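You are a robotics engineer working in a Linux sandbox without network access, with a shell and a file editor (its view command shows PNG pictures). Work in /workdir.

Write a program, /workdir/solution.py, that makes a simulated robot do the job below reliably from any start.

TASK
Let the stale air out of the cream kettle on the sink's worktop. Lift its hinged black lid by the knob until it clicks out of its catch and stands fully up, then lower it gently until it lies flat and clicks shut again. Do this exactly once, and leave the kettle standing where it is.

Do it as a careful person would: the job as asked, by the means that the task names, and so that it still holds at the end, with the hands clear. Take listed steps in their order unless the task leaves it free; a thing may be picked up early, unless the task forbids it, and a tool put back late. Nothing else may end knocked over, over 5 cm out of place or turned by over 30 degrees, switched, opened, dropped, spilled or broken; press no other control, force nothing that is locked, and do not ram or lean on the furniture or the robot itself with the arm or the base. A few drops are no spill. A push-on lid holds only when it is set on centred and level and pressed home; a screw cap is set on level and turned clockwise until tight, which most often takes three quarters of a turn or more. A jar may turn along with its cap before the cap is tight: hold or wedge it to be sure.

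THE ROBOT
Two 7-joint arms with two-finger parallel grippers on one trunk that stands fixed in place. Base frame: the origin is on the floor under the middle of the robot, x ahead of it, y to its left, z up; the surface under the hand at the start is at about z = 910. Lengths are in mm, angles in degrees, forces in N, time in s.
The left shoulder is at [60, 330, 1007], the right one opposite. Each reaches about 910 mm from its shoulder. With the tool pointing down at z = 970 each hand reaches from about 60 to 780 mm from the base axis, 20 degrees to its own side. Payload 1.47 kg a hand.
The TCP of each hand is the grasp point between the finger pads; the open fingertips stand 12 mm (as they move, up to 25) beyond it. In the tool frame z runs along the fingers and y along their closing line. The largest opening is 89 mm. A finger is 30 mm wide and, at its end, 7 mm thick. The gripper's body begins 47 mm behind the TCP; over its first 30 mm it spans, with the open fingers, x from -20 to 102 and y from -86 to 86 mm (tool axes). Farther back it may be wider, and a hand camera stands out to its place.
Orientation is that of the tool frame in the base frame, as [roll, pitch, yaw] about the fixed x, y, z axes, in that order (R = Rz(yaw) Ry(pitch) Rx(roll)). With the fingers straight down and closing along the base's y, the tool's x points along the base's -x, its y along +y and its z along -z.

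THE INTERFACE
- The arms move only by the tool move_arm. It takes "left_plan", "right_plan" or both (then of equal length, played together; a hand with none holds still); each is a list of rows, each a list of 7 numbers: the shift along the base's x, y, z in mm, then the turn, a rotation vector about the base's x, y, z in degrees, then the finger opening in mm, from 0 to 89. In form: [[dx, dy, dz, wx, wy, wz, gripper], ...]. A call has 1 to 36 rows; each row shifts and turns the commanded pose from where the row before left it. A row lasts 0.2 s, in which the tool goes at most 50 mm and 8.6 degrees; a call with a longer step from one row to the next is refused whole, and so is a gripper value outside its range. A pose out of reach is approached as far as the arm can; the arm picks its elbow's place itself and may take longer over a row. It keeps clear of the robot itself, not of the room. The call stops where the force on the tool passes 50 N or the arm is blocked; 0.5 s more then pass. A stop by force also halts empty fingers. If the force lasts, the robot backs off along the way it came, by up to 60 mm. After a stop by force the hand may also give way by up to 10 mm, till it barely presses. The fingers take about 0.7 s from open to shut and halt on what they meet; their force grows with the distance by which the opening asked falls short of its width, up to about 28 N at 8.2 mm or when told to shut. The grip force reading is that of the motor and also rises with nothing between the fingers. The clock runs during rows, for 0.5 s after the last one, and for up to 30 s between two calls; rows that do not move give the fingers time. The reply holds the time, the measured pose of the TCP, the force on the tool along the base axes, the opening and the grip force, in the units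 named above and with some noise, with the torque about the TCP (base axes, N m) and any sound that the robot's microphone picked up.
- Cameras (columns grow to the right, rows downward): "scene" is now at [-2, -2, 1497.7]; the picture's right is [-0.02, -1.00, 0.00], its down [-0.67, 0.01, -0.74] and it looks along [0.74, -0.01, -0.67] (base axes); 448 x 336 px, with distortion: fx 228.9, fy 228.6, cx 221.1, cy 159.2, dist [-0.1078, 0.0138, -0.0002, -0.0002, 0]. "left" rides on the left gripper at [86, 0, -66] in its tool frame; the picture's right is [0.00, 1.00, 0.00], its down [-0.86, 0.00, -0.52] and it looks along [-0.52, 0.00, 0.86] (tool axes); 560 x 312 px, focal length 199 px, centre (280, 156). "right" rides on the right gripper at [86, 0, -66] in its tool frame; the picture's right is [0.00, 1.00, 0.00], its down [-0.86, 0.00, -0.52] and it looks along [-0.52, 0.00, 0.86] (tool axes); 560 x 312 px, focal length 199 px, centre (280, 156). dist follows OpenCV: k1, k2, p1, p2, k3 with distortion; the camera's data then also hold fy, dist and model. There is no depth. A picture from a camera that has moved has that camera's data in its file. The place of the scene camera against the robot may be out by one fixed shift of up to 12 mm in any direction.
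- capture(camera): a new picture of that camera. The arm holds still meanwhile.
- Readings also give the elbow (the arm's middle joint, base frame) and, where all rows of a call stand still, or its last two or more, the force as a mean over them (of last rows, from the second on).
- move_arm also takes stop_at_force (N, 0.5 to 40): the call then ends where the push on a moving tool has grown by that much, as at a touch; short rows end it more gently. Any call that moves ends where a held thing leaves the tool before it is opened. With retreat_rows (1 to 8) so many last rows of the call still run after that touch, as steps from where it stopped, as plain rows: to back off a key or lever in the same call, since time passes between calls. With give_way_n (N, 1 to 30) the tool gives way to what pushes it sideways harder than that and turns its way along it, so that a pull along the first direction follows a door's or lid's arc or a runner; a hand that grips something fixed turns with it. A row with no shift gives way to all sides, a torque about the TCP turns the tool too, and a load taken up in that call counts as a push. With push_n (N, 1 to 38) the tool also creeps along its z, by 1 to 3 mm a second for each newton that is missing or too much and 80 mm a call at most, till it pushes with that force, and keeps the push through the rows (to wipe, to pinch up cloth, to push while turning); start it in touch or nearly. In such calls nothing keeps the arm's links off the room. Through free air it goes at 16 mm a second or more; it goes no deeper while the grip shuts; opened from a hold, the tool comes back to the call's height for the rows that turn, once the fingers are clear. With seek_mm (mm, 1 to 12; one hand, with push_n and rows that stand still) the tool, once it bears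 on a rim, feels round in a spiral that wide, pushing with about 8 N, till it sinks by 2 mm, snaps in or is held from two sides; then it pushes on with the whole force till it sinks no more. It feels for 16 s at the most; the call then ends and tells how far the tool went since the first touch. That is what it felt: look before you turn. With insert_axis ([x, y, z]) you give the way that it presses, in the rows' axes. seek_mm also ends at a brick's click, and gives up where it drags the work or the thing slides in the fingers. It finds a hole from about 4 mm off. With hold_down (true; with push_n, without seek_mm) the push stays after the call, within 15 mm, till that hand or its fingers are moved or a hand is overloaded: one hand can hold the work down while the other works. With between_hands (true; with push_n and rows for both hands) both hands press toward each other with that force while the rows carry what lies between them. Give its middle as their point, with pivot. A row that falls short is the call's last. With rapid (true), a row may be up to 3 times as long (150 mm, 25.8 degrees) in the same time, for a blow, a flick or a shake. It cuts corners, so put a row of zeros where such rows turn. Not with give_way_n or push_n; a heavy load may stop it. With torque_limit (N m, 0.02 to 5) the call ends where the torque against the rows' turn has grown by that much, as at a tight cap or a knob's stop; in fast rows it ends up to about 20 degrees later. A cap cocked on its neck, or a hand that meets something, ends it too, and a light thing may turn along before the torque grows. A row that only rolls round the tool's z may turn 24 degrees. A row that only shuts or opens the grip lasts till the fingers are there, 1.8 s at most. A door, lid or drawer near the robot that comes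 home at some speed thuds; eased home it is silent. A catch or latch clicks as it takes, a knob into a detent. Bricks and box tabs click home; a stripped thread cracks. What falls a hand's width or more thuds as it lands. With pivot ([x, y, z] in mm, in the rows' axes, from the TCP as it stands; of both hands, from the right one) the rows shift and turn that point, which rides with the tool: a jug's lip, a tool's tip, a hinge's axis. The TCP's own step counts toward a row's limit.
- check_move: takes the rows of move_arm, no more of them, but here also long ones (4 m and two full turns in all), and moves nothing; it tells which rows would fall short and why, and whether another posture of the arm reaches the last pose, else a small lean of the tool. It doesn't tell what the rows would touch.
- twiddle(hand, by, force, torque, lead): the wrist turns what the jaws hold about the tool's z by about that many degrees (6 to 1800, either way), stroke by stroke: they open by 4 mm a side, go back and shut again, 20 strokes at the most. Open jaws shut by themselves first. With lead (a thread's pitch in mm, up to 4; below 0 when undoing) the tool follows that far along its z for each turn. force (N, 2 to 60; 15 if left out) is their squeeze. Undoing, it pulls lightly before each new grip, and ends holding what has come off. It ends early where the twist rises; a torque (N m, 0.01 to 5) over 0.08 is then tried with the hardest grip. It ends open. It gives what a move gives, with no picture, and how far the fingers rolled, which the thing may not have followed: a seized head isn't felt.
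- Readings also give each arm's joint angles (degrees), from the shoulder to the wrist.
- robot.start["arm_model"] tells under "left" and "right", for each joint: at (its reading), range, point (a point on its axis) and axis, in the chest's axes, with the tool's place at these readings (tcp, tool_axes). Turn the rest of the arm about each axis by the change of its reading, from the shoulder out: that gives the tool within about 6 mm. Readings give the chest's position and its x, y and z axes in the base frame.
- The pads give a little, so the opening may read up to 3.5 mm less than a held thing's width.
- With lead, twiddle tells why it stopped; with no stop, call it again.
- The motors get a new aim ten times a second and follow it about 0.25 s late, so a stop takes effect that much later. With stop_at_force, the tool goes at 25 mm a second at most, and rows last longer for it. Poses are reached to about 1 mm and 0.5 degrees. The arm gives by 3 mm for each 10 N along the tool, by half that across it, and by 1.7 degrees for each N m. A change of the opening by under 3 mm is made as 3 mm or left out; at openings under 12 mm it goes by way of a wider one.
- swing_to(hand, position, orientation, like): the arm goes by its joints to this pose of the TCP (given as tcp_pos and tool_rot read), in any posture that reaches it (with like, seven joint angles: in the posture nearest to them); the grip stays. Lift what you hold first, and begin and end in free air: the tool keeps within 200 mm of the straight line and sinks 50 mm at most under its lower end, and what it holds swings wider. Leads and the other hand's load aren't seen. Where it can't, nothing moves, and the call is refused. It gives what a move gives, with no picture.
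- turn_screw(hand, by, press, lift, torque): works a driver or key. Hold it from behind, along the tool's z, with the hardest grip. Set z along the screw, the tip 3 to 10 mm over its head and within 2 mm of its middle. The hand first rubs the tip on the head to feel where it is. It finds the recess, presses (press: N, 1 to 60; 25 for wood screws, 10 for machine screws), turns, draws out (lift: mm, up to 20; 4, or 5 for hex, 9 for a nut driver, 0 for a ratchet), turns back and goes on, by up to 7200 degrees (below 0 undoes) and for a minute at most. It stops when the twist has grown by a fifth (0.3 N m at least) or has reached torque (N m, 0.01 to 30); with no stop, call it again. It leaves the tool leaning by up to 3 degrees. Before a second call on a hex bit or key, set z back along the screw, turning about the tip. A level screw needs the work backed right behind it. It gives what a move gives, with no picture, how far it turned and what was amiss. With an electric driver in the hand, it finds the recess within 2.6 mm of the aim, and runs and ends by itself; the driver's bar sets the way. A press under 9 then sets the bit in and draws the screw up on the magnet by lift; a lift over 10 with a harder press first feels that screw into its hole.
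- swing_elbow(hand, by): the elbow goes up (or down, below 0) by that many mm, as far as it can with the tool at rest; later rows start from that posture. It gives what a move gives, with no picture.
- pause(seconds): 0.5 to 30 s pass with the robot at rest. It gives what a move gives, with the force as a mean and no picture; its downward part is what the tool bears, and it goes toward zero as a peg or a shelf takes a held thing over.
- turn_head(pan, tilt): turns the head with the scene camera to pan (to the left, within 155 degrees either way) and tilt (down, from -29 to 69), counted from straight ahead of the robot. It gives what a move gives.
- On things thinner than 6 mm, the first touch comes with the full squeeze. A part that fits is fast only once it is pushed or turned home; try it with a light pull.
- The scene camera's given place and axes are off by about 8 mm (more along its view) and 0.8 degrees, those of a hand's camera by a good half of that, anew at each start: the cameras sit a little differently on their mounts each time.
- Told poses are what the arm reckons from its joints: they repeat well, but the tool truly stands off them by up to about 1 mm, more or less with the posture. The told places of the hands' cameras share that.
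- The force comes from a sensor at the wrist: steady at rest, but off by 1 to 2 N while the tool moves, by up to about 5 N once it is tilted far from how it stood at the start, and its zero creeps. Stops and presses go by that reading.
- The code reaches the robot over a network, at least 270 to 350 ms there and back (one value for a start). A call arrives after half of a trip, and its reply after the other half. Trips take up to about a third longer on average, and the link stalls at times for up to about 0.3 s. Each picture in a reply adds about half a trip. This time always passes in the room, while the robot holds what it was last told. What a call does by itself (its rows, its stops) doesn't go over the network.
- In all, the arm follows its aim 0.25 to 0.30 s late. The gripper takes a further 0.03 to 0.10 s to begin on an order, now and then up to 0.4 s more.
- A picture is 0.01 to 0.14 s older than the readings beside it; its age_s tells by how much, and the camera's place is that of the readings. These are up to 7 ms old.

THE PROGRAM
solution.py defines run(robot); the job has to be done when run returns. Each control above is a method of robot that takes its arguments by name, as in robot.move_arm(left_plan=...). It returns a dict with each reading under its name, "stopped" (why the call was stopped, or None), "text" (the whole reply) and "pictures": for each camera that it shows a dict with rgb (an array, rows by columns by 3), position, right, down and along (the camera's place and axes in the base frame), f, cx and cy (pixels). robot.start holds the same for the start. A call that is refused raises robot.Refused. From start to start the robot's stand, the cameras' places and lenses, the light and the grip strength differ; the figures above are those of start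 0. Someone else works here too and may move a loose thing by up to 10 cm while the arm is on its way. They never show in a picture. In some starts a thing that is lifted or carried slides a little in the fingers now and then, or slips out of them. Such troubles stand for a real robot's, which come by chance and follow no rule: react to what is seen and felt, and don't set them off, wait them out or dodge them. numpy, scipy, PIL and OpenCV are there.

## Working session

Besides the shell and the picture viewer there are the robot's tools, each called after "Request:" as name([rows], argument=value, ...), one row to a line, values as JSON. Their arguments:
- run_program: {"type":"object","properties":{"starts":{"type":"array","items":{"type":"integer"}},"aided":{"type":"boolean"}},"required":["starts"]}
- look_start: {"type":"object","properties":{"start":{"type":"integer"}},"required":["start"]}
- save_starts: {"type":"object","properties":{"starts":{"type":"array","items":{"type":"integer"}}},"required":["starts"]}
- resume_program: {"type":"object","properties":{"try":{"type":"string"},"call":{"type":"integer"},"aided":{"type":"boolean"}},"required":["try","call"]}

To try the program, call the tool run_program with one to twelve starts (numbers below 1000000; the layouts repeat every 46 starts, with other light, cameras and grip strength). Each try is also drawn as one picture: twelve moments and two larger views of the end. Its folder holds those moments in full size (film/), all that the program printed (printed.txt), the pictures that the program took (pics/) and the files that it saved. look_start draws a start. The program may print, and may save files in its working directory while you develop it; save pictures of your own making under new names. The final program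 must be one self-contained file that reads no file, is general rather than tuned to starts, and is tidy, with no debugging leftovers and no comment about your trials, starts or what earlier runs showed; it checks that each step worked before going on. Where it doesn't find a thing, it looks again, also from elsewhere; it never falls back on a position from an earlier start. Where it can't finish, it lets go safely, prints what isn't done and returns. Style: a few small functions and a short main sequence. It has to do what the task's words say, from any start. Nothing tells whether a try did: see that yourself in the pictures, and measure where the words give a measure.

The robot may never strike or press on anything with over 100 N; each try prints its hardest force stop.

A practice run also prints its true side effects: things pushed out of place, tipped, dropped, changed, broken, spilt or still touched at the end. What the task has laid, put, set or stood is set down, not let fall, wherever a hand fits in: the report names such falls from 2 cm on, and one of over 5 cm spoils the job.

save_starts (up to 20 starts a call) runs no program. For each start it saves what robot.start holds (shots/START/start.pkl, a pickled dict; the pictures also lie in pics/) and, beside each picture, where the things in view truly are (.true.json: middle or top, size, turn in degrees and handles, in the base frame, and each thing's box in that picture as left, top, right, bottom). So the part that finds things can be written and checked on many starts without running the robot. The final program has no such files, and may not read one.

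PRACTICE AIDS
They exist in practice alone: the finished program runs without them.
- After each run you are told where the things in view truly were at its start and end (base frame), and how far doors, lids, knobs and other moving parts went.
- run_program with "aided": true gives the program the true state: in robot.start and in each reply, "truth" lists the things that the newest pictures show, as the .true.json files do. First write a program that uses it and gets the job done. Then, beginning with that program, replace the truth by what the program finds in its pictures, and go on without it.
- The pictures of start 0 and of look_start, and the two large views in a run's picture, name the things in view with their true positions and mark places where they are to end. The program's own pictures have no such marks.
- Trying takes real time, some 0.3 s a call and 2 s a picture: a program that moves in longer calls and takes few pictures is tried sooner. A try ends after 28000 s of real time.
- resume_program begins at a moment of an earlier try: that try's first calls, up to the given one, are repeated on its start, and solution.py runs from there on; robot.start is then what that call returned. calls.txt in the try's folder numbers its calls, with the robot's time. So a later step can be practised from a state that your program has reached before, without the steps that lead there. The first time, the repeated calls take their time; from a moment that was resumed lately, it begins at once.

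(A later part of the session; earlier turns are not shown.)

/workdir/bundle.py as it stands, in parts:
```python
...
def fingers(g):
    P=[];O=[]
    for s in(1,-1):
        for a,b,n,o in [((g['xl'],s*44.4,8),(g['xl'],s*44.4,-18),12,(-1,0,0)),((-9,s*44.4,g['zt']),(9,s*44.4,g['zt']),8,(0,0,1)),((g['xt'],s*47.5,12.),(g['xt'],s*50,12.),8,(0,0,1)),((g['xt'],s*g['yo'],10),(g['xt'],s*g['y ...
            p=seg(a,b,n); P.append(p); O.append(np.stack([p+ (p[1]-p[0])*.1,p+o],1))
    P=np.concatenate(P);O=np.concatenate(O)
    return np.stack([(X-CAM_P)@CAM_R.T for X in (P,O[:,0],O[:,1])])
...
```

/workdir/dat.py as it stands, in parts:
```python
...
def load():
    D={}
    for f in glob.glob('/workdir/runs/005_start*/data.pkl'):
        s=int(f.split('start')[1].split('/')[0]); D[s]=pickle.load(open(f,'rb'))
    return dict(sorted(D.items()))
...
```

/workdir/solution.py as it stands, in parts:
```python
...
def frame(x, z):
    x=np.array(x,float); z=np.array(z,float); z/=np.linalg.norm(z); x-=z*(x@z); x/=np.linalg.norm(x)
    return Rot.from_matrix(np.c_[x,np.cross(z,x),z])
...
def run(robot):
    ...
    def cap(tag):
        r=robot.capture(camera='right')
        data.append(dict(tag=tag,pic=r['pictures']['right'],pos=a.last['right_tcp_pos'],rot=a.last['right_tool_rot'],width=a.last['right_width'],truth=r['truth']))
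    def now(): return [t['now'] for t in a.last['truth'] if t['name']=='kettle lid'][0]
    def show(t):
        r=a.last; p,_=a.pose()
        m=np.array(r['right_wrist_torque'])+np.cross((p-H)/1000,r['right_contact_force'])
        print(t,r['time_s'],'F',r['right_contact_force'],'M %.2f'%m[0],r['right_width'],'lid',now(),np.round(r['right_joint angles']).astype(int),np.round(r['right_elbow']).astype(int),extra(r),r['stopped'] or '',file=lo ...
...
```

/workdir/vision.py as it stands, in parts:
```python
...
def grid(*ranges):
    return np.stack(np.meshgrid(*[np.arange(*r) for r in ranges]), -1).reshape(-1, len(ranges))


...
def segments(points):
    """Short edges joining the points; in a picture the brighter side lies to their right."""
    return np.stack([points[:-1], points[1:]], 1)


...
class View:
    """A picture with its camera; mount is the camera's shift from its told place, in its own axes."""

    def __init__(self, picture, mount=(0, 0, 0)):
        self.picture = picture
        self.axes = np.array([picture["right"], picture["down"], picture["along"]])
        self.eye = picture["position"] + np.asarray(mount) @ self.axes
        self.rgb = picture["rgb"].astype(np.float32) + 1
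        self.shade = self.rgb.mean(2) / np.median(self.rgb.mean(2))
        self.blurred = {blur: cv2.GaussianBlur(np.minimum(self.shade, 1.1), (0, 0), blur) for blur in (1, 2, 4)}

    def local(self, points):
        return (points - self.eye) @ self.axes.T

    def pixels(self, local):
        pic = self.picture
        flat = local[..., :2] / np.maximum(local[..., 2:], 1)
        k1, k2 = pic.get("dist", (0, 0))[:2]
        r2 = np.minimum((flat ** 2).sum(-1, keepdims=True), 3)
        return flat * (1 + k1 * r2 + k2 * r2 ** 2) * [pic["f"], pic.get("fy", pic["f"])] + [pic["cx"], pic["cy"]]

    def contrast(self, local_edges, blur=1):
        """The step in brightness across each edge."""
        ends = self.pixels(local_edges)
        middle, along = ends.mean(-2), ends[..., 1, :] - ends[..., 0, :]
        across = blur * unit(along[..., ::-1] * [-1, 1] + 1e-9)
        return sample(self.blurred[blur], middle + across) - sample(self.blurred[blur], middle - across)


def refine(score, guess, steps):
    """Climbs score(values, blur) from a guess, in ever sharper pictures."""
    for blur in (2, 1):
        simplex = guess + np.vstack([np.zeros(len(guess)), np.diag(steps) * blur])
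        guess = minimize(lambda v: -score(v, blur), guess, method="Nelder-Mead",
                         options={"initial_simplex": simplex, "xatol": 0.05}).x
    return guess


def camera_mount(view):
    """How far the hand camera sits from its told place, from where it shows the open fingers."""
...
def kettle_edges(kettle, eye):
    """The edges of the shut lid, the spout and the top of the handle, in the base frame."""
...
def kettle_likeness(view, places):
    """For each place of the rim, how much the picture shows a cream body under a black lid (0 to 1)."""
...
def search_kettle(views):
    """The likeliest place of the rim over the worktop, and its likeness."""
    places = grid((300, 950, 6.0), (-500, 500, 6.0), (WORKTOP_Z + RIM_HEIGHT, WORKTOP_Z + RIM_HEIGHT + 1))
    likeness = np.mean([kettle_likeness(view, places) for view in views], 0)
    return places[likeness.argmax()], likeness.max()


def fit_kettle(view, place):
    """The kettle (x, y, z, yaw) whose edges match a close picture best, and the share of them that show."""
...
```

```bash
cd /workdir && sed -i 's/cv2.GaussianBlur(np.minimum(self.shade, 1.1), (0, 0), blur) for blur in (1, 2, 4)}/cv2.GaussianBlur(np.minimum(self.shade, 1.1 if blur==4 else 9), (0, 0), blur) for blur in (1, 2, 4)}/' vision.py && cat > t_fine3.py <<'EOF'
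from vision import *
import pickle,glob,time,sys
np.set_printoptions(precision=1,suppress=True,linewidth=190,sign=' ',floatmode='fixed')
def axis_of(d):
    l=[t for t in d['truth'] if t['name']=='kettle lid'][0]
    return np.array(l['pivot'])+[0,62,-3]
for f in sorted(glob.glob(sys.argv[1]+'/data.pkl')):
    D=pickle.load(open(f,'rb'))
    m,c=camera_mount(View(D[0]['pic']))
    print(f,m,(c>0.05).mean())
    for d in D:
        if d['tag'] in('top',): continue
        v=View(d['pic'],m); k0=np.r_[axis_of(d),90]
        k=refine(lambda k,b: v.contrast(v.local(kettle_edges(k,v.eye)),b).mean(),k0,[1,1,1,1])
        c=v.contrast(v.local(kettle_edges(k,v.eye)))
        k2,c2=fit_kettle(v,k0[:3]+[7,-9,5])
        p,l=search_kettle([v])
        print('  %-18s'%(d['tag'],),k-k0,'%.2f %.2f'%((c>0.05).mean(),c.mean()),'| global',k2-k0,'%.2f'%(c2>0.05).mean(),'| coarse',(p-k0[:3])[:2],'%.2f'%l)
EOF
python3 t_fine3.py 'runs/009_start*'
```

```text
runs/009_start20/data.pkl [ 7.0 -0.1  7.9] 1.0
  (15, 42, 150, 0)   [ 1.9  0.8  0.1  0.0] 0.99 0.38 | global [ 1.9  0.8  0.1  0.0] 0.99 | coarse [ 2.0  2.0] 0.89
  (15, 42, 100, 0)   [ 1.3  0.4  0.1  0.2] 0.95 0.37 | global [ 1.3  0.3  0.1  0.2] 0.95 | coarse [-4.0  2.0] 0.68
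  (15, 42, 60, 0)    [ 0.4  0.2  0.9  0.1] 0.82 0.26 | global [ 0.4  0.2  1.0  0.1] 0.82 | coarse [   8.0  260.0] 0.07
  (15, 42, 30, 0)    [ 0.6  0.0  1.2 -0.0] 0.85 0.29 | global [ 0.6  0.1  1.2 -0.0] 0.85 | coarse [   2.0  272.0] 0.04
  at89               [-0.3 -0.5  1.4  0.4] 0.62 0.19 | global [ -1.7  -3.3   1.1 112.4] 0.37 | coarse [  80.0 -142.0] 0.04
  at                 [-0.3 -0.4  2.0  0.1] 0.61 0.20 | global [-0.3 -0.5  2.0  0.1] 0.61 | coarse [  80.0 -142.0] 0.03
  grip               [-0.6 -0.2  2.5  0.2] 0.62 0.20 | global [-0.5 -0.1  2.5  0.1] 0.62 | coarse [  38.0 -160.0] 0.02
  after              [ 2.0  0.3  0.2  0.4] 0.94 0.38 | global [ 2.0  0.3  0.2  0.4] 0.94 | coarse [ 2.0  2.0] 0.89
runs/009_start21/data.pkl [-1.3 -0.3  1.0] 0.953125
  (15, 42, 150, 0)   [ 1.0  1.2 -0.8  0.2] 0.95 0.39 | global [ 1.0  1.2 -0.9  0.2] 0.95 | coarse [-6.0  2.0] 0.78
  (15, 42, 100, 0)   [ 0.8  1.3 -0.6  0.1] 0.96 0.37 | global [ 0.8  1.3 -0.7  0.1] 0.96 | coarse [-6.0  2.0] 0.64
  (15, 42, 60, 0)    [ 0.3  0.7  0.0  0.1] 0.80 0.25 | global [ 0.3  0.7  0.0  0.1] 0.80 | coarse [ -6.0 -10.0] 0.06
  (15, 42, 30, 0)    [-0.1  0.7  1.1  0.1] 0.85 0.28 | global [-0.1  0.7  1.0  0.2] 0.85 | coarse [  84.0 -166.0] 0.01
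  at89               [-0.5  0.2  1.5  0.2] 0.62 0.17 | global [ -2.6  -2.8   1.6 104.7] 0.46 | coarse [ 0.0  8.0] 0.02
  at                 [-0.6  0.2  1.9  0.1] 0.64 0.20 | global [-0.6  0.2  1.9  0.1] 0.64 | coarse [  18.0 -142.0] 0.02
  grip               [-0.9  0.2  2.3  0.4] 0.64 0.21 | global [-0.9  0.1  2.3  0.4] 0.64 | coarse [  18.0 -142.0] 0.02
  after              [-0.0  1.3 -1.3  0.8] 0.98 0.39 | global [-0.1  1.3 -1.2  0.8] 0.98 | coarse [-1.0  2.0] 0.79
runs/009_start22/data.pkl [ 0.8  1.9  9.8] 0.953125
  (15, 42, 150, 0)   [ 2.3 -2.4  1.3  0.0] 0.99 0.48 | global [ 2.3 -2.4  1.3  0.1] 0.99 | coarse [ 4.0 -6.0] 0.80
  (15, 42, 100, 0)   [ 1.6 -2.0  1.3 -0.0] 0.95 0.45 | global [ 1.6 -2.0  1.3 -0.0] 0.95 | coarse [-2.0  0.0] 0.65
  (15, 42, 60, 0)    [ 1.1 -1.9  1.4 -0.1] 0.81 0.30 | global [ 1.1 -1.9  1.4 -0.1] 0.81 | coarse [  28.0 -186.0] 0.05
  (15, 42, 30, 0)    [ 0.3 -1.8  2.2 -0.2] 0.86 0.33 | global [ 0.3 -1.8  2.2 -0.2] 0.86 | coarse [  94.0 -180.0] 0.04
  at89               [-0.1 -1.6  2.6 -0.1] 0.61 0.18 | global [  0.6  -2.5   0.3 105.5] 0.43 | coarse [  58.0 -156.0] 0.05
  at                 [-0.2 -1.5  3.0 -0.4] 0.62 0.21 | global [-1.1 -1.5  4.7  0.2] 0.56 | coarse [  58.0 -156.0] 0.05
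  grip               [-0.6 -1.6  3.5 -0.2] 0.67 0.23 | global [-0.5 -1.6  3.5 -0.2] 0.67 | coarse [  34.0 -168.0] 0.03
  after              [ 1.4 -2.8  1.6  0.5] 0.99 0.47 | global [ 1.4 -2.7  1.6  0.5] 0.99 | coarse [-2.0 -6.0] 0.81
runs/009_start23/data.pkl [ 5.2 -1.5 -5.7] 1.0
  (15, 42, 150, 0)   [ 0.5  1.1 -0.2 -0.1] 0.95 0.45 | global [ 0.5  1.1 -0.2 -0.1] 0.95 | coarse [ 0.0  4.0] 0.85
  (15, 42, 100, 0)   [ 0.6  0.6 -0.4 -0.1] 0.95 0.43 | global [ 0.6  0.6 -0.3 -0.1] 0.95 | coarse [ 0.0  4.0] 0.69
  (15, 42, 60, 0)    [-2.4 -0.5  4.9  0.5] 0.82 0.23 | global [-2.4 -0.6  4.9  0.6] 0.82 | coarse [  66.0 -212.0] 0.05
  (15, 42, 30, 0)    [-0.1 -0.4  0.7 -0.0] 0.86 0.32 | global [-0.1 -0.4  0.7  0.0] 0.86 | coarse [  42.0 -182.0] 0.04
  at89               [-0.4 -0.7  1.1  0.0] 0.71 0.22 | global [ -3.1  -4.1   2.1 114.4] 0.40 | coarse [  30.0 -164.0] 0.02
  at                 [-0.9 -0.4  1.3  0.1] 0.68 0.23 | global [-0.8 -0.4  1.2 -0.0] 0.68 | coarse [  66.0 -158.0] 0.02
  grip               [-1.0 -0.1  1.7  0.2] 0.68 0.23 | global [-1.0 -0.2  1.6  0.2] 0.67 | coarse [  78.0 -170.0] 0.03
  after              [ 1.0  1.5 -0.6  0.1] 0.99 0.46 | global [ 1.1  1.5 -0.6  0.1] 0.99 | coarse [ 0.0  5.0] 0.84
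runs/009_start24/data.pkl [-0.4  1.8  0.8] 0.984375
  (15, 42, 150, 0)   [ 2.5 -0.6  1.3  0.4] 0.99 0.44 | global [ 2.5 -0.6  1.4  0.4] 0.99 | coarse [ 0.0  0.0] 0.86
  (15, 42, 100, 0)   [ 2.1 -0.3  1.1  0.3] 0.96 0.43 | global [ 2.1 -0.3  1.0  0.3] 0.96 | coarse [ 0.0  0.0] 0.77
  (15, 42, 60, 0)    [ 1.6 -0.5  1.0  0.1] 0.80 0.27 | global [-1.8 -1.2  6.5  1.1] 0.75 | coarse [ 0.0  0.0] 0.08
  (15, 42, 30, 0)    [ 1.2 -0.6  1.7  0.1] 0.87 0.30 | global [ 1.2 -0.6  1.7  0.1] 0.87 | coarse [  18.0 -162.0] 0.03
  at89               [ 0.4 -0.9  1.9  0.1] 0.67 0.20 | global [ -1.2  -3.7   1.7 113.2] 0.37 | coarse [-48.0  78.0] 0.03
  at                 [ 0.2 -0.6  2.2  0.0] 0.65 0.22 | global [-0.2 -0.8  2.8  0.3] 0.64 | coarse [-36.0  36.0] 0.02
  grip               [ 0.1 -0.5  2.3  0.0] 0.64 0.22 | global [-0.3 -0.7  2.9  0.3] 0.63 | coarse [ 6.0  0.0] 0.02
  after              [ 2.2 -0.4  1.0  0.6] 0.99 0.44 | global [ 2.2 -0.4  1.0  0.6] 0.99 | coarse [ 0.0  0.0] 0.86
```

Request:
save_starts(starts=[34,35,36,37,38,39,40,41,42,43,44,45])

```text
shots/34: start.pkl, pics/000_scene.true.json, pics/000_right.true.json, pics/000_left.true.json
shots/35: start.pkl, pics/000_scene.true.json, pics/000_right.true.json, pics/000_left.true.json
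shots/36: start.pkl, pics/000_scene.true.json, pics/000_right.true.json, pics/000_left.true.json
shots/37: start.pkl, pics/000_scene.true.json, pics/000_right.true.json, pics/000_left.true.json
shots/38: start.pkl, pics/000_scene.true.json, pics/000_right.true.json, pics/000_left.true.json
shots/39: start.pkl, pics/000_scene.true.json, pics/000_right.true.json, pics/000_left.true.json
shots/40: start.pkl, pics/000_scene.true.json, pics/000_right.true.json, pics/000_left.true.json
shots/41: start.pkl, pics/000_scene.true.json, pics/000_right.true.json, pics/000_left.true.json
shots/42: start.pkl, pics/000_scene.true.json, pics/000_right.true.json, pics/000_left.true.json
shots/43: start.pkl, pics/000_scene.true.json, pics/000_right.true.json, pics/000_left.true.json
shots/44: start.pkl, pics/000_scene.true.json, pics/000_right.true.json, pics/000_left.true.json
shots/45: start.pkl, pics/000_scene.true.json, pics/000_right.true.json, pics/000_left.true.json
```

```bash
cd /workdir && python3 - <<'EOF'
from vision import *
import pickle,json,os
np.set_printoptions(precision=0,suppress=True)
for s in sorted(int(x) for x in os.listdir('shots')):
    st=pickle.load(open(f'shots/{s}/start.pkl','rb'))
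    th={t['name']:t for c in ['scene','left','right'] for t in json.load(open(f'shots/{s}/pics/000_{c}.true.json'))['things']}
    o=np.array(th['kettle lid']['pivot'])+[0,62,-3]
    v=View(st['pictures']['scene'])
    places = grid((300, 950, 6.0), (-500, 500, 6.0), (1122,1123))
    l=kettle_likeness(v,places); far=np.linalg.norm(places-o,axis=1)>70
    print(s,o,np.round(th['kettle lid']['axis'],2) if 'axis' in th['kettle lid'] else '',(places[l.argmax()]-o)[:2],'%.2f %.2f'%(l.max(),l[far].max()),np.array(st['right_tcp_pos']),np.array(st['left_tcp_pos']),st['head pan, tilt'])
EOF
```

```text
0 [ 598.  -52. 1122.] [1. 0. 0.] [ 2. -4.] 0.92 0.29 [ 283. -150. 1308.] [ 293.  129. 1308.] [-1.1, 42.4]
1 [ 648.  -52. 1122.] [1. 0. 0.] [-12.  14.] 0.91 0.32 [ 293. -129. 1308.] [ 311.   78. 1308.] [-1.2, 26.2]
2 [ 698.   -2. 1122.] [1. 0. 0.] [-8. 24.] 0.89 0.25 [ 285. -144. 1335.] [ 303.  102. 1332.] [14.7, 38.8]
3 [ 648.   48. 1122.] [1. 0. 0.] [12. 16.] 0.91 0.31 [ 311.  -76. 1308.] [ 286.  144. 1309.] [-8.0, 43.1]
4 [ 648.   -2. 1122.] [1. 0. 0.] [-6. 12.] 0.89 0.28 [ 297. -120. 1308.] [ 294.  127. 1308.] [7.6, 40.3]
5 [ 598.  -52. 1122.] [1. 0. 0.] [-22.  -4.] 0.86 0.41 [ 296. -121. 1308.] [ 303.  102. 1308.] [-20.6, 23.1]
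6 [ 648.  -52. 1122.] [1. 0. 0.] [ -6. -22.] 0.91 0.33 [ 284. -149. 1308.] [ 304.  102. 1308.] [-20.8, 34.0]
7 [ 698.   -2. 1122.] [1. 0. 0.] [ -2. -12.] 0.89 0.33 [ 306.  -94. 1308.] [ 293.  129. 1308.] [12.8, 29.7]
8 [ 648.   48. 1122.] [1. 0. 0.] [ 6. -8.] 0.91 0.35 [ 303. -104. 1308.] [ 280.  155. 1339.] [-12.8, 23.0]
9 [ 648.   -2. 1122.] [1. 0. 0.] [-18.  18.] 0.90 0.29 [ 295. -124. 1308.] [ 280.  155. 1308.] [-0.9, 37.6]
10 [ 598.  -52. 1122.] [1. 0. 0.] [ 20. -10.] 0.90 0.31 [ 283. -150. 1308.] [ 307.   90. 1308.] [-20.3, 39.6]
11 [ 648.  -52. 1122.] [1. 0. 0.] [ 6. -4.] 0.90 0.36 [ 289. -138. 1308.] [ 305.   98. 1308.] [2.1, 24.3]
12 [ 698.   -2. 1122.] [1. 0. 0.] [ 34. -12.] 0.91 0.41 [ 288. -140. 1308.] [ 295.  128. 1308.] [4.3, 38.5]
13 [ 648.   48. 1122.] [1. 0. 0.] [-6. -2.] 0.89 0.34 [ 308.  -86. 1308.] [ 280.  154. 1308.] [7.7, 19.1]
14 [ 648.   -2. 1122.] [1. 0. 0.] [30. -6.] 0.93 0.41 [ 304. -101. 1308.] [ 303.  105. 1308.] [-3.0, 18.5]
15 [ 598.  -52. 1122.] [1. 0. 0.] [ 2. -4.] 0.86 0.36 [ 291. -134. 1308.] [ 308.   89. 1308.] [5.9, 31.9]
16 [ 648.  -52. 1122.] [1. 0. 0.] [24. 14.] 0.92 0.31 [ 274. -168. 1308.] [ 301.  111. 1308.] [-16.1, 25.3]
17 [ 698.   -2. 1122.] [1. 0. 0.] [ -2. -12.] 0.90 0.42 [ 297. -120. 1308.] [ 295.  126. 1308.] [3.2, 23.2]
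18 [ 648.   48. 1122.] [1. 0. 0.] [ 0. -8.] 0.90 0.42 [ 310.  -81. 1308.] [ 296.  124. 1308.] [13.1, 31.8]
19 [ 648.   -2. 1122.] [1. 0. 0.] [18.  6.] 0.90 0.45 [ 293. -130. 1308.] [ 298.  118. 1309.] [3.2, 17.8]
20 [ 598.  -52. 1122.] [1. 0. 0.] [26.  8.] 0.91 0.31 [ 278. -159. 1308.] [ 297.  121. 1309.] [0.3, 43.0]
21 [ 648.  -52. 1122.] [1. 0. 0.] [-18.   8.] 0.90 0.30 [ 292. -132. 1308.] [ 308.   89. 1309.] [1.7, 39.7]
22 [ 698.   -2. 1122.] [1. 0. 0.] [-2. -6.] 0.93 0.27 [ 297. -119. 1308.] [ 290.  135. 1309.] [3.0, 37.3]
23 [ 648.   48. 1122.] [1. 0. 0.] [0. 4.] 0.90 0.34 [ 306.  -94. 1308.] [ 287.  142. 1308.] [19.3, 34.8]
24 [ 648.   -2. 1122.] [1. 0. 0.] [6. 0.] 0.89 0.30 [ 298. -117. 1308.] [ 286.  145. 1308.] [-10.2, 40.6]
25 [ 598.  -52. 1122.] [1. 0. 0.] [-16.   2.] 0.92 0.39 [ 290. -136. 1308.] [ 303.  104. 1308.] [13.7, 23.0]
26 [ 648.  -52. 1122.] [1. 0. 0.] [-6. -4.] 0.90 0.43 [ 296. -124. 1308.] [ 308.   89. 1308.] [4.2, 21.2]
27 [ 698.   -2. 1122.] [1. 0. 0.] [-14.  12.] 0.90 0.39 [ 298. -117. 1309.] [ 290.  137. 1309.] [-17.3, 20.2]
28 [ 648.   48. 1122.] [1. 0. 0.] [ 0. 10.] 0.91 0.28 [ 307.  -94. 1309.] [ 290.  138. 1308.] [15.2, 40.2]
29 [ 648.   -2. 1122.] [1. 0. 0.] [-36.  -6.] 0.90 0.36 [ 284. -148. 1308.] [ 303.  104. 1333.] [-9.7, 38.0]
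30 [ 648.  -52. 1122.] [1. 0. 0.] [  6. -16.] 0.88 0.32 [ 272. -169. 1308.] [ 311.   80. 1308.] [-2.9, 26.2]
31 [ 698.   -2. 1122.] [1. 0. 0.] [-2. 12.] 0.89 0.29 [ 293. -130. 1308.] [ 295.  122. 1308.] [13.9, 36.4]
32 [ 648.   48. 1122.] [1. 0. 0.] [18. -8.] 0.89 0.38 [ 312.  -72. 1308.] [ 291.  135. 1308.] [8.0, 33.7]
33 [ 648.   -2. 1122.] [1. 0. 0.] [0. 6.] 0.91 0.28 [ 290. -136. 1308.] [ 284.  147. 1308.] [2.6, 39.7]
34 [ 698.   -2. 1122.] [1. 0. 0.] [ 52. -18.] 0.91 0.63 [ 295. -127. 1308.] [ 301.  110. 1308.] [-16.4, 37.1]
35 [ 648.   48. 1122.] [1. 0. 0.] [18. -8.] 0.91 0.34 [ 305.  -95. 1308.] [ 281.  154. 1309.] [13.4, 19.9]
36 [ 648.   -2. 1122.] [1. 0. 0.] [-12.   6.] 0.86 0.39 [ 304. -101. 1308.] [ 281.  154. 1309.] [-11.8, 33.5]
37 [ 648.   -2. 1122.] [1. 0. 0.] [-6. 12.] 0.90 0.27 [ 296. -123. 1308.] [ 290.  137. 1308.] [10.8, 34.8]
38 [ 648.   -2. 1122.] [1. 0. 0.] [ 12. -18.] 0.90 0.43 [ 302. -106. 1308.] [ 292.  132. 1308.] [-11.7, 25.9]
39 [ 648.   -2. 1122.] [1. 0. 0.] [-6.  0.] 0.89 0.31 [ 284. -148. 1308.] [ 300.  113. 1308.] [-6.0, 23.9]
40 [ 648.   -2. 1122.] [1. 0. 0.] [36.  6.] 0.89 0.46 [ 303. -104. 1308.] [ 303.  104. 1308.] [-0.9, 22.0]
41 [ 648.   -2. 1122.] [1. 0. 0.] [  0. -18.] 0.90 0.38 [ 303. -104. 1308.] [ 296.  123. 1308.] [-17.1, 22.6]
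42 [ 648.   -2. 1122.] [1. 0. 0.] [  0. -18.] 0.91 0.35 [ 296. -123. 1308.] [ 279.  156. 1308.] [6.5, 24.3]
43 [ 648.   -2. 1122.] [1. 0. 0.] [-12.   6.] 0.90 0.33 [ 297. -121. 1309.] [ 294.  128. 1309.] [-11.6, 32.1]
44 [ 648.   -2. 1122.] [1. 0. 0.] [24. -6.] 0.89 0.28 [ 290. -137. 1308.] [ 291.  134. 1308.] [13.7, 34.2]
45 [ 648.   -2. 1122.] [1. 0. 0.] [-6.  0.] 0.89 0.34 [ 300. -114. 1308.] [ 286.  145. 1308.] [-14.2, 33.1]
```

```bash
cd /workdir && cat > main.py <<'EOF'
"""Airs the kettle: lifts its lid by the knob until it stands, then lowers it until it clicks shut.

Lengths are in mm, angles in degrees, forces in N, moments in N m. A kettle's pose is (x, y, z, yaw).
"""
import cv2
import numpy as np
from numpy.linalg import norm
from scipy.ndimage import map_coordinates
from scipy.optimize import minimize
from scipy.spatial.transform import Rotation

WORKTOP_Z = 910.0
Z_AXIS = np.array([0.0, 0.0, 1.0])

# The kettle in its own frame: origin in the middle of its rim, x to the spout, z up.
RIM_HEIGHT = 212.0
LID_RADIUS, LID_EDGE_Z, LID_CUT_X = 59.8, 2.5, 43.6
HANDLE_RADIUS, HANDLE_Z = 11.4, -17.7
HINGE = np.array([-62.0, 0.0, 3.0])
KNOB = np.array([13.0, 0.0, 26.0])
KNOB_WIDTH = 24.0
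LID_UP = 82.0

# The outline of one open finger (from, to, pieces) and the hand's camera, in the tool frame.
FINGER_EDGES = [((13.5, 54.1, 2), (13.5, 54.1, 10), 4), ((13.5, 51.5, 12), (13.5, 48.5, 12), 8),
                ((9, 44.4, 8.8), (-9, 44.4, 8.8), 8), ((-12.5, 44.4, 6), (-12.5, 44.4, -18), 12)]
CAMERA_PLACE = np.array([86.0, 0.0, -66.0])
CAMERA_AXES = np.array([[0, 1, 0], [-0.8557, 0, -0.5174], [-0.5174, 0, 0.8557]])

OPEN, AJAR, SHUT = 89.0, 45.0, 0.0
GRIP_OFFSET = np.array([5.0, 0.0, -13.0])  # knob to TCP in tool axes; keeps the fingertips off the lid
GRASPS = [(heading, pitch) for heading in (-75, -90, -120, 180, 120, 90, 75) for pitch in (50, 40, 30)]
LOOK_HEADINGS = (10, 25, 0, 15)
EDGE_CONTRAST = 0.05
STOP_MOMENT, JAM_MOMENT = 0.15, 0.4


class Failure(Exception):
    """A step did not work."""


class Slip(Failure):
    """The knob has left the fingers."""


# Geometry

def unit(vectors):
    return vectors / norm(vectors, axis=-1, keepdims=True)


def turn(axes, degrees):
    return Rotation.from_euler(axes, degrees, degrees=True)


def pointing(heading, pitch):
    """The tool's orientation with the fingers along this heading, pitched down, and the camera on top."""
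    return turn("xyz", [180, pitch - 90, heading])


def step_between(start, end):
    """The shift and turn that lead from one (position, rotation) to another."""
    return np.r_[end[0] - start[0], (end[1] * start[1].inv()).as_rotvec(degrees=True)]


def grid(*ranges):
    return np.stack(np.meshgrid(*[np.arange(*r) for r in ranges]), -1).reshape(-1, len(ranges))


def segments(points):
    """Short edges joining the points; in a picture the brighter side lies to their right."""
    return np.stack([points[:-1], points[1:]], 1)


def line(start, end, pieces):
    return segments(np.linspace(start, end, pieces + 1))


def mirrored(edges):
    return np.concatenate([edges, edges[:, ::-1] * [1, -1, 1]])


def in_room(kettle, points, lid_angle=0.0):
    """Points of the kettle's frame in the base frame, swung about the hinge by the lid's angle."""
    swung = (points - HINGE) @ turn("y", -lid_angle).as_matrix().T + HINGE
    return swung @ turn("z", kettle[3]).as_matrix().T + kettle[:3]


def lid_edges():
    around = np.radians(np.linspace(52, 160, 23))
    return mirrored(segments(np.c_[LID_RADIUS * np.cos(around), LID_RADIUS * np.sin(around), np.full(23, LID_EDGE_Z)]))


def kettle_edges(kettle, eye):
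    """The edges of the shut lid, the spout and the top of the handle as seen from eye, in the base frame."""
    cut = line((LID_CUT_X, 30, 4.5), (LID_CUT_X, -30, 4.5), 12)
    spout = mirrored(line((72, 9.1, 0), (55, 22.1, 0), 6))
    handle = in_room(kettle, line((-74, 0, HANDLE_Z), (-96, 0, HANDLE_Z), 8))
    side = HANDLE_RADIUS * unit(np.cross(handle[0, 1] - handle[0, 0], eye - handle[0, 0]))
    return np.concatenate([in_room(kettle, np.concatenate([lid_edges(), cut, spout])),
                           handle + side, handle[:, ::-1] - side])


# Seeing

class View:
    """A picture with its camera; mount is the camera's shift from its told place, in its own axes."""

    def __init__(self, picture, mount=(0, 0, 0)):
        self.picture = picture
        self.axes = np.array([picture["right"], picture["down"], picture["along"]])
        self.eye = picture["position"] + np.asarray(mount) @ self.axes
        self.rgb = picture["rgb"].astype(np.float32) + 1
        self.shade = self.rgb.mean(2) / np.median(self.rgb.mean(2))
        self.blurred = {blur: cv2.GaussianBlur(self.shade, (0, 0), blur) for blur in (1, 2)}
        self.blurred[4] = cv2.GaussianBlur(np.minimum(self.shade, 1.1), (0, 0), 4)

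    def local(self, points):
        return (points - self.eye) @ self.axes.T

    def pixels(self, local):
        pic = self.picture
        flat = local[..., :2] / np.maximum(local[..., 2:], 1)
        k1, k2 = pic.get("dist", (0, 0))[:2]
        r2 = np.minimum((flat ** 2).sum(-1, keepdims=True), 3)
        return flat * (1 + k1 * r2 + k2 * r2 ** 2) * [pic["f"], pic.get("fy", pic["f"])] + [pic["cx"], pic["cy"]]

    def contrast(self, local_edges, blur=1):
        """The step in brightness across each edge."""
        ends = self.pixels(local_edges)
        middle, along = ends.mean(-2), ends[..., 1, :] - ends[..., 0, :]
        across = blur * unit(along[..., ::-1] * [-1, 1] + 1e-9)
        return sample(self.blurred[blur], middle + across) - sample(self.blurred[blur], middle - across)

    def shown(self, local_edges):
        """The share of these edges that the picture shows."""
        return (self.contrast(local_edges) > EDGE_CONTRAST).mean(-1)


def sample(image, pixels):
    return map_coordinates(image, [pixels[..., 1], pixels[..., 0]], order=1)


def refine(view, edges_at, guess):
    """The values near guess for which edges_at(values), in the camera's frame, fit the picture best."""
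    for blur in (2, 1):
        simplex = guess + np.vstack([np.zeros(len(guess)), blur * np.eye(len(guess))])
        guess = minimize(lambda values: -view.contrast(edges_at(values), blur).mean(), guess,
                         method="Nelder-Mead", options={"initial_simplex": simplex, "xatol": 0.05}).x
    return guess


def camera_mount(view):
    """How far the hand's camera sits from its told place, from where it shows the open fingers."""
    edges = (mirrored(np.concatenate([line(*edge) for edge in FINGER_EDGES])) - CAMERA_PLACE) @ CAMERA_AXES.T
    shifts = grid((-15, 16, 1.5), (-15, 16, 1.5), (-24, 25, 3.0))
    guess = shifts[view.contrast(edges - shifts[:, None, None], 2).mean(-1).argmax()]
    mount = refine(view, lambda shift: edges - shift, guess)
    if view.shown(edges - mount) < 0.7:
        raise Failure("the fingers do not stand out in the hand's picture")
    return mount


def kettle_likeness(view, places):
    """For each place of the rim, how well the picture shows a cream body under a black lid (0 to 1)."""
    yellow = cv2.GaussianBlur(np.log(view.rgb[..., :2].mean(2) / view.rgb[..., 2]), (0, 0), 1)
    yellow -= np.median(yellow)
    cream = np.clip((yellow - 0.03) / 0.05, 0, 1) * (yellow < 0.45) * (view.shade > 0.75)
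    black = np.clip((0.8 - view.shade) / 0.2, 0, 1)
    near = unit((view.eye - places) * [1, 1, 0])
    frames = np.stack([near, np.cross(Z_AXIS, near), np.broadcast_to(Z_AXIS, near.shape)], 1)

    def share(image, rings, bearings):
        points = np.array([[r * np.cos(a), r * np.sin(a), z] for r, z in rings for a in np.radians(bearings)])
        return sample(image, view.pixels(view.local(places[:, None] + points @ frames))).mean(1)

    body = share(cream, [(61, -20), (65, -60), (69, -105), (73, -150)], range(-60, 61, 20))
    beside = share(cream, [(85, -60), (92, -130)], (-85, 85))
    lid = share(black, [(25, 6), (48, 4)], range(0, 360, 30))
    return body * lid * (1 - beside)


def spot_kettle(view):
    """Roughly where over the worktop the picture shows the kettle's rim, or None."""
    places = grid((300, 950, 6.0), (-500, 500, 6.0), (1,)) + (WORKTOP_Z + RIM_HEIGHT) * Z_AXIS
    likeness = kettle_likeness(view, places)
    return places[likeness.argmax()] if likeness.max() > 0.5 else None


def fit_kettle(view, place):
    """The pose near this place in which the kettle's edges fit a close picture."""
    def edges_at(kettle):
        return view.local(kettle_edges(kettle, view.eye))

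    shifts = grid((-20, 21, 4.0), (-20, 21, 4.0), (-20, 21, 5.0))
    guesses = []
    for yaw in range(0, 360, 10):
        scores = view.contrast(edges_at(np.r_[place, yaw]) + (shifts @ view.axes.T)[:, None, None], 4).mean(-1)
        guesses.append((scores.max(), *(place + shifts[scores.argmax()]), yaw))
    fits = [refine(view, edges_at, np.array(guess[1:])) for guess in sorted(guesses)[-4:]]
    kettle = max(fits, key=lambda fit: view.contrast(edges_at(fit)).mean())
    if view.shown(edges_at(kettle)) < 0.8:
        raise Failure("the close picture does not show the kettle with its lid down")
    return kettle


def lid_shown(view, kettle, lid_angle):
    """The share of the lid's outline that the picture shows at this angle, within a few mm of its place."""
    shifts = grid((-5, 5.1, 0.5), (-5, 5.1, 0.5), (1,))
    return view.shown(view.local(in_room(kettle, lid_edges(), lid_angle)) + shifts[:, None, None]).max()


# Moving

class Hand:
    """The right hand, with its latest readings and the clicks heard so far."""

    def __init__(self, robot):
        self.robot = robot
        self.mount = np.zeros(3)
        self.clicks = 0
        self.read(robot.start)
        self.home = self.position

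    def read(self, reply):
        self.position = np.array(reply["right_tcp_pos"])
        self.rotation = turn("xyz", reply["right_tool_rot"])
        self.force = np.array(reply["right_contact_force"])
        self.torque = np.array(reply["right_wrist_torque"])
        self.width = reply["right_width"]
        self.stopped = reply.get("stopped")
        self.clicks += "click" in reply.get("heard", "")

    def play(self, step, rows, opening, **options):
        """Makes a step (shift and turn) in so many equal rows, and lets the arm settle."""
        plan = [[*np.divide(step, rows).tolist(), opening]] * rows + [[0] * 6 + [opening]] * 3
        self.read(self.robot.move_arm(right_plan=plan, **options))

    def set_fingers(self, opening):
        self.play(np.zeros(6), 3, opening)

    def move_to(self, pose, opening, **options):
        step = step_between((self.position, self.rotation), pose)
        self.play(step, int(max(norm(step[:3]) / 40, norm(step[3:]) / 7)) + 1, opening, **options)
        miss = step_between((self.position, self.rotation), pose)
        if self.stopped or norm(miss[:3]) > 4 or norm(miss[3:]) > 3:
            raise Failure(f"the hand did not get there ({self.stopped or 'out of reach'})")

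    def reaches(self, poses):
        path = [(self.position, self.rotation), *poses]
        plan = [[*step_between(start, end).tolist(), AJAR] for start, end in zip(path, path[1:])]
        return "fall short" not in self.robot.check_move(right_plan=plan)["text"]

    def look(self):
        return View(self.robot.capture(camera="right")["pictures"]["right"], self.mount)

    def look_at(self, place, heading, pitch, distance):
        rotation = pointing(heading, pitch)
        self.move_to((place + KNOB[2] * Z_AXIS - distance * rotation.apply(Z_AXIS), rotation), OPEN)
        return self.look()


class Lid:
    """The kettle's lid as the hand works it; grasp is the fingers' heading and pitch in the kettle's frame."""

    def __init__(self, hand):
        self.hand = hand
        self.kettle = self.grasp = None
        self.in_hand = False

    def hand_pose(self, angle, back=0.0):
        """The hand's pose on the knob at this angle of the lid, or so far back from it."""
        rotation = turn("z", self.kettle[3]) * turn("y", -angle) * pointing(*self.grasp)
        return in_room(self.kettle, KNOB, angle) + rotation.apply(GRIP_OFFSET - back * Z_AXIS), rotation

    def axis(self):
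        return turn("z", self.kettle[3]).apply([0, -1, 0])

    def angle(self):
        return (self.hand.rotation * self.hand_pose(0)[1].inv()).as_rotvec(degrees=True) @ self.axis()

    def moment(self):
        """The moment about the hinge that acts on the hand, positive toward opening."""
        lever = (self.hand.position - in_room(self.kettle, HINGE)) / 1000
        return (self.hand.torque + np.cross(lever, self.hand.force)) @ self.axis()

    def holds_knob(self):
        return abs(self.hand.width - KNOB_WIDTH) < 3

    def grip(self, angle):
        """Grips the knob of the lid that rests at this angle."""
        self.hand.move_to(self.hand_pose(angle, back=50), AJAR)
        self.in_hand = True
        self.hand.move_to(self.hand_pose(angle), AJAR, stop_at_force=4)
        if lid_shown(self.hand.look(), self.kettle, angle) < 0.4:
            raise Failure("the lid is not where it was seen")
        self.hand.set_fingers(SHUT)
        if not self.holds_knob():
            raise Failure(f"the fingers closed to {self.hand.width} mm, not on the knob")

    def let_go(self):
        if self.in_hand:
            self.in_hand = False
            self.hand.set_fingers(AJAR)
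            self.hand.play(np.r_[-150 * self.hand.rotation.apply(Z_AXIS), 0, 0, 0], 6, AJAR)

    def swing_by(self, degrees):
        """Carries the knob round the hinge; returns how much harder the lid now resists."""
        goal, before = self.angle() + degrees, self.moment()
        pivot = in_room(self.kettle, HINGE) - self.hand.position
        self.hand.play(np.r_[0, 0, 0, degrees * self.axis()], int(abs(degrees) / 2) + 1, SHUT,
                       pivot=pivot.tolist(), stop_at_force=15)
        if not self.holds_knob():
            raise Slip("the knob slipped out of the fingers")
        if self.hand.stopped or abs(self.angle() - goal) > 2:
            raise Failure(f"the hand did not follow the lid's arc ({self.hand.stopped or 'out of reach'})")
        return np.sign(degrees) * (before - self.moment())

    def swing_to(self, angle):
        way = angle - self.angle()
        stages = int(abs(way) / 13) + 1
        for _ in range(stages):
            if self.swing_by(way / stages) > JAM_MOMENT:
                raise Failure("the lid jams")


# The job

def park_left_hand(robot):
    """Moves the left hand out to its shoulder's side, to leave the right arm room."""
    row = [-5, (330 - robot.start["left_tcp_pos"][1]) / 7, 0, 0, 0, 0, OPEN]
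    if robot.move_arm(left_plan=[row] * 7)["stopped"]:
        raise Failure("the left hand could not move aside")


def search_with_head(robot):
    for pan in (0, 25, -25):
        robot.turn_head(pan=pan, tilt=40)
        place = spot_kettle(View(robot.capture(camera="scene")["pictures"]["scene"]))
        if place is not None:
            return place
    raise Failure("the head's camera does not see the kettle")


def locate_kettle(hand, heading):
    """Finds the kettle with the head's camera, then from ever nearer with the hand's."""
    hand.move_to((hand.home, pointing(90, 60)), OPEN)
    picture = hand.look_at(search_with_head(hand.robot), heading, 38, 200).picture
    hand.mount = camera_mount(View(picture))
    place = spot_kettle(View(picture, hand.mount))
    if place is None:
        raise Failure("the hand's camera does not see the kettle")
    return fit_kettle(hand.look_at(place, heading, 38, 110), place)


def choose_grasp(lid):
    for lid.grasp in GRASPS:
        if lid.hand.reaches([lid.hand_pose(angle) for angle in range(0, 91, 15)]):
            return
    raise Failure("the lid's arc is out of reach")


def take_knob(lid):
    """Finds the shut lid and grips its knob; where that fails, it looks again from another side."""
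    for heading in LOOK_HEADINGS:
        try:
            lid.kettle = locate_kettle(lid.hand, heading)
            choose_grasp(lid)
            return lid.grip(0)
        except Failure as problem:
            print(f"Could not take the knob: {problem}.")
            lid.let_go()
    raise Failure("no try at the knob worked")


def lift(lid):
    """Lifts the lid until its stop is felt, and holds it there while the air gets out."""
    lid.swing_to(LID_UP - 4)
    resistance = 0.0
    for _ in range(12):
        resistance += lid.swing_by(1)
        if resistance > STOP_MOMENT and lid.angle() > LID_UP:
            return lid.hand.read(lid.hand.robot.pause(seconds=3))
    raise Failure("the lid's upper stop was not felt")


def lower(lid):
    """Eases the lid down until it has clicked and is felt to lie on the rim."""
    lid.swing_to(4)
    resistance = 0.0
    for _ in range(11):
        resistance += lid.swing_by(-1)
        if resistance > STOP_MOMENT and lid.hand.clicks:
            return
    raise Failure("the lid did not click shut")


def carry_out(step, lid):
    """Does a step with the knob in hand; after a slip it takes the knob again, wherever the lid came to rest."""
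    for _ in range(2):
        try:
            return step(lid)
        except Slip as problem:
            lid.let_go()
            stands = lid_shown(lid.hand.look(), lid.kettle, LID_UP) > 0.6
            print(f"Mishap: {problem}; the lid {'stands' if stands else 'fell shut'}.")
            lid.grip(LID_UP) if stands else take_knob(lid)
    step(lid)


def give_up(lid):
    """Sets a held lid down as far as it goes, and takes the hand away."""
    for step in (lower, Lid.let_go) if lid.in_hand and lid.holds_knob() else (Lid.let_go,):
        try:
            step(lid)
        except (Failure, lid.hand.robot.Refused) as problem:
            print(f"While letting go: {problem}.")


def run(robot):
    lid = Lid(Hand(robot))
    not_done = "lifting the lid fully up and shutting it"
    try:
        park_left_hand(robot)
        take_knob(lid)
        carry_out(lift, lid)
        not_done = "shutting the lid"
        lid.hand.clicks = 0
        carry_out(lower, lid)
        lid.let_go()
        not_done = "leaving the kettle in its place with the lid flat"
        if lid_shown(lid.hand.look(), lid.kettle, 0) < 0.6:
            raise Failure("the last picture does not show it so")
        print("Done: the lid was fully up and has clicked shut again.")
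    except (Failure, robot.Refused) as problem:
        give_up(lid)
        print(f"Not done: {not_done} ({problem}).")
EOF
cat > hook_log.py <<'EOF'


# ---- test hook ----
_run = run
def run(robot):
    log = open('log.txt', 'w')
    g = globals()
    _read = Hand.read
    def read(self, r):
        _read(self, r)
        l = LID[0] if LID else None
        tr = [t['now'] for t in r.get('truth', []) if t['name'] == 'kettle lid']
        extra = ' ang %.1f M %.2f' % (l.angle(), l.moment()) if l and l.grasp else ''
        print(r['time_s'], np.round(self.position).astype(int), 'F', self.force, self.width, extra, tr, np.round(r['right_joint angles']).astype(int), int(r['right_elbow'][2]), r.get('heard', ''), self.stopped or '', file=log, flush=True)
    Hand.read = read
    LID = []
    _init = Lid.__init__
    def init(self, hand):
        _init(self, hand); LID.append(self)
    Lid.__init__ = init
    def spy(name):
        f = g[name]
        def w(*a):
            out = f(*a); print(name, None if out is None else np.round(out, 2), file=log, flush=True); return out
        g[name] = w
    for n in ('lid_shown', 'fit_kettle', 'spot_kettle', 'camera_mount'): spy(n)
    _run(robot)
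EOF
cat main.py hook_log.py > solution.py; python3 -c "import solution"; awk 'length>120' main.py
```

```text
(no output)
```

Request:
run_program(starts=[25,26,27,28,29], aided=true)

```text
start 25: the program ran to its end; ended at 88 s after 39 calls; force stops 0; side effects: none; picture: runs/011_start25/film.png
truly, at the start (base frame, mm): kettle lid middle [599.0, -56.0, 1125.0], turned to -0.0 degrees (shut 0.0, open 82.0); kettle switch middle [501.0, -108.0, 948.0], turned to 0.0 degrees (shut 0.0, open 14.0); kettle middle [598.0, -84.0, 1024.0], turned -90.0 degrees
truly, at the end (base frame, mm): kettle lid middle [598.0, -56.0, 1125.0], turned to -0.0 degrees (shut 0.0, open 82.0); kettle middle [598.0, -84.0, 1024.0], turned -90.0 degrees; kettle switch middle [501.0, -108.0, 948.0], turned to 0.0 degrees (shut 0.0, open 14.0); kettle base middle [598.0, -52.0, 921.0], turned -90.0 degrees; kettle base plug middle [838.0, -190.0, 1070.0], turned -90.0 degrees
truly, parts that move: kettle lid turns from 0 (shut) to 82 (open) degrees: -0 at the start, -0 to 82 on the way, -0 at the end; kettle switch turns from 0 (shut) to 14 (open) degrees: 0 at the start, 0 to 0 on the way, 0 at the end; top sink unit drawer slides from 0 (shut) to 475 (open) mm: 0 at the start, 0 to 0 on the way, 0 at the end
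Done: the lid was fully up and has clicked shut again.

start 26: the program ran to its end; ended at 88 s after 40 calls; force stops 0; side effects: none; picture: runs/011_start26/film.png
truly, at the start (base frame, mm): kettle lid middle [649.0, -56.0, 1125.0], turned to -0.0 degrees (shut 0.0, open 82.0); hand brush middle [378.0, 250.0, 949.0], turned -90.0 degrees; kettle switch middle [551.0, -108.0, 948.0], turned to 0.0 degrees (shut 0.0, open 14.0)
truly, at the end (base frame, mm): kettle lid middle [648.0, -55.0, 1125.0], turned to -0.0 degrees (shut 0.0, open 82.0); kettle middle [648.0, -83.0, 1024.0], turned -90.0 degrees; kettle switch middle [552.0, -108.0, 948.0], turned to 0.0 degrees (shut 0.0, open 14.0); kettle base middle [648.0, -52.0, 921.0], turned -90.0 degrees; hand brush middle [378.0, 250.0, 949.0], turned -90.0 degrees; kettle base plug middle [888.0, -190.0, 1070.0], turned -90.0 degrees
truly, parts that move: kettle lid turns from 0 (shut) to 82 (open) degrees: -0 at the start, -0 to 82 on the way, -0 at the end; kettle switch turns from 0 (shut) to 14 (open) degrees: 0 at the start, 0 to 0 on the way, 0 at the end; top sink unit drawer slides from 0 (shut) to 475 (open) mm: 0 at the start, 0 to 0 on the way, 0 at the end
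Done: the lid was fully up and has clicked shut again.

start 27: the program ran to its end; ended at 93 s after 40 calls; force stops 0; side effects: none; picture: runs/011_start27/film.png
truly, at the start (base frame, mm): kettle lid middle [699.0, -6.0, 1125.0], turned to -0.0 degrees (shut 0.0, open 82.0); hand brush middle [428.0, 299.0, 949.0], turned -90.0 degrees
truly, at the end (base frame, mm): kettle lid middle [699.0, -6.0, 1125.0], turned to -0.0 degrees (shut 0.0, open 82.0); kettle middle [698.0, -34.0, 1024.0], turned -90.0 degrees; kettle switch middle [602.0, -58.0, 948.0], turned to 0.0 degrees (shut 0.0, open 14.0); kettle base middle [698.0, -2.0, 921.0], turned -90.0 degrees; hand brush middle [428.0, 299.0, 949.0], turned -90.0 degrees; kettle base plug middle [938.0, -140.0, 1070.0], turned -90.0 degrees
truly, parts that move: kettle lid turns from 0 (shut) to 82 (open) degrees: -0 at the start, -0 to 82 on the way, -0 at the end; kettle switch turns from 0 (shut) to 14 (open) degrees: 0 at the start, 0 to 0 on the way, 0 at the end; top sink unit drawer slides from 0 (shut) to 475 (open) mm: 0 at the start, 0 to 0 on the way, 0 at the end
Done: the lid was fully up and has clicked shut again.

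start 28: the program ran to its end; ended at 89 s after 40 calls; force stops 0; side effects: none; picture: runs/011_start28/film.png
truly, at the start (base frame, mm): kettle lid middle [649.0, 44.0, 1125.0], turned to -0.0 degrees (shut 0.0, open 82.0); hand brush middle [378.0, 350.0, 949.0], turned -90.0 degrees; kettle switch middle [551.0, -8.0, 948.0], turned to 0.0 degrees (shut 0.0, open 14.0)
truly, at the end (base frame, mm): kettle lid middle [648.0, 44.0, 1125.0], turned to -0.0 degrees (shut 0.0, open 82.0); kettle middle [648.0, 16.0, 1024.0], turned -90.0 degrees; kettle switch middle [551.0, -8.0, 948.0], turned to 0.0 degrees (shut 0.0, open 14.0); hand brush middle [378.0, 350.0, 949.0], turned -90.0 degrees; kettle base middle [648.0, 48.0, 921.0], turned -90.0 degrees; kettle base plug middle [888.0, -90.0, 1070.0], turned -90.0 degrees
truly, parts that move: kettle lid turns from 0 (shut) to 82 (open) degrees: -0 at the start, -0 to 82 on the way, -0 at the end; kettle switch turns from 0 (shut) to 14 (open) degrees: 0 at the start, 0 to 0 on the way, 0 at the end; top sink unit drawer slides from 0 (shut) to 475 (open) mm: 0 at the start, 0 to 0 on the way, 0 at the end
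Done: the lid was fully up and has clicked shut again.

start 29: the program ran to its end; ended at 92 s after 41 calls; force stops 0; side effects: none; picture: runs/011_start29/film.png
truly, at the start (base frame, mm): kettle lid middle [649.0, -5.0, 1125.0], turned to -0.0 degrees (shut 0.0, open 82.0); hand brush middle [378.0, 300.0, 949.0], turned -90.0 degrees
truly, at the end (base frame, mm): kettle lid middle [649.0, -6.0, 1125.0], turned to -0.0 degrees (shut 0.0, open 82.0); kettle middle [648.0, -34.0, 1024.0], turned -89.0 degrees; kettle switch middle [552.0, -59.0, 948.0], turned to 0.0 degrees (shut 0.0, open 14.0); kettle base middle [648.0, -2.0, 921.0], turned -90.0 degrees; hand brush middle [378.0, 300.0, 949.0], turned -90.0 degrees; kettle base plug middle [888.0, -140.0, 1070.0], turned -90.0 degrees
truly, parts that move: kettle lid turns from 0 (shut) to 82 (open) degrees: -0 at the start, -0 to 82 on the way, -0 at the end; kettle switch turns from 0 (shut) to 14 (open) degrees: 0 at the start, 0 to 0 on the way, 0 at the end; top sink unit drawer slides from 0 (shut) to 475 (open) mm: 0 at the start, 0 to 0 on the way, 0 at the end
Done: the lid was fully up and has clicked shut again.
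```

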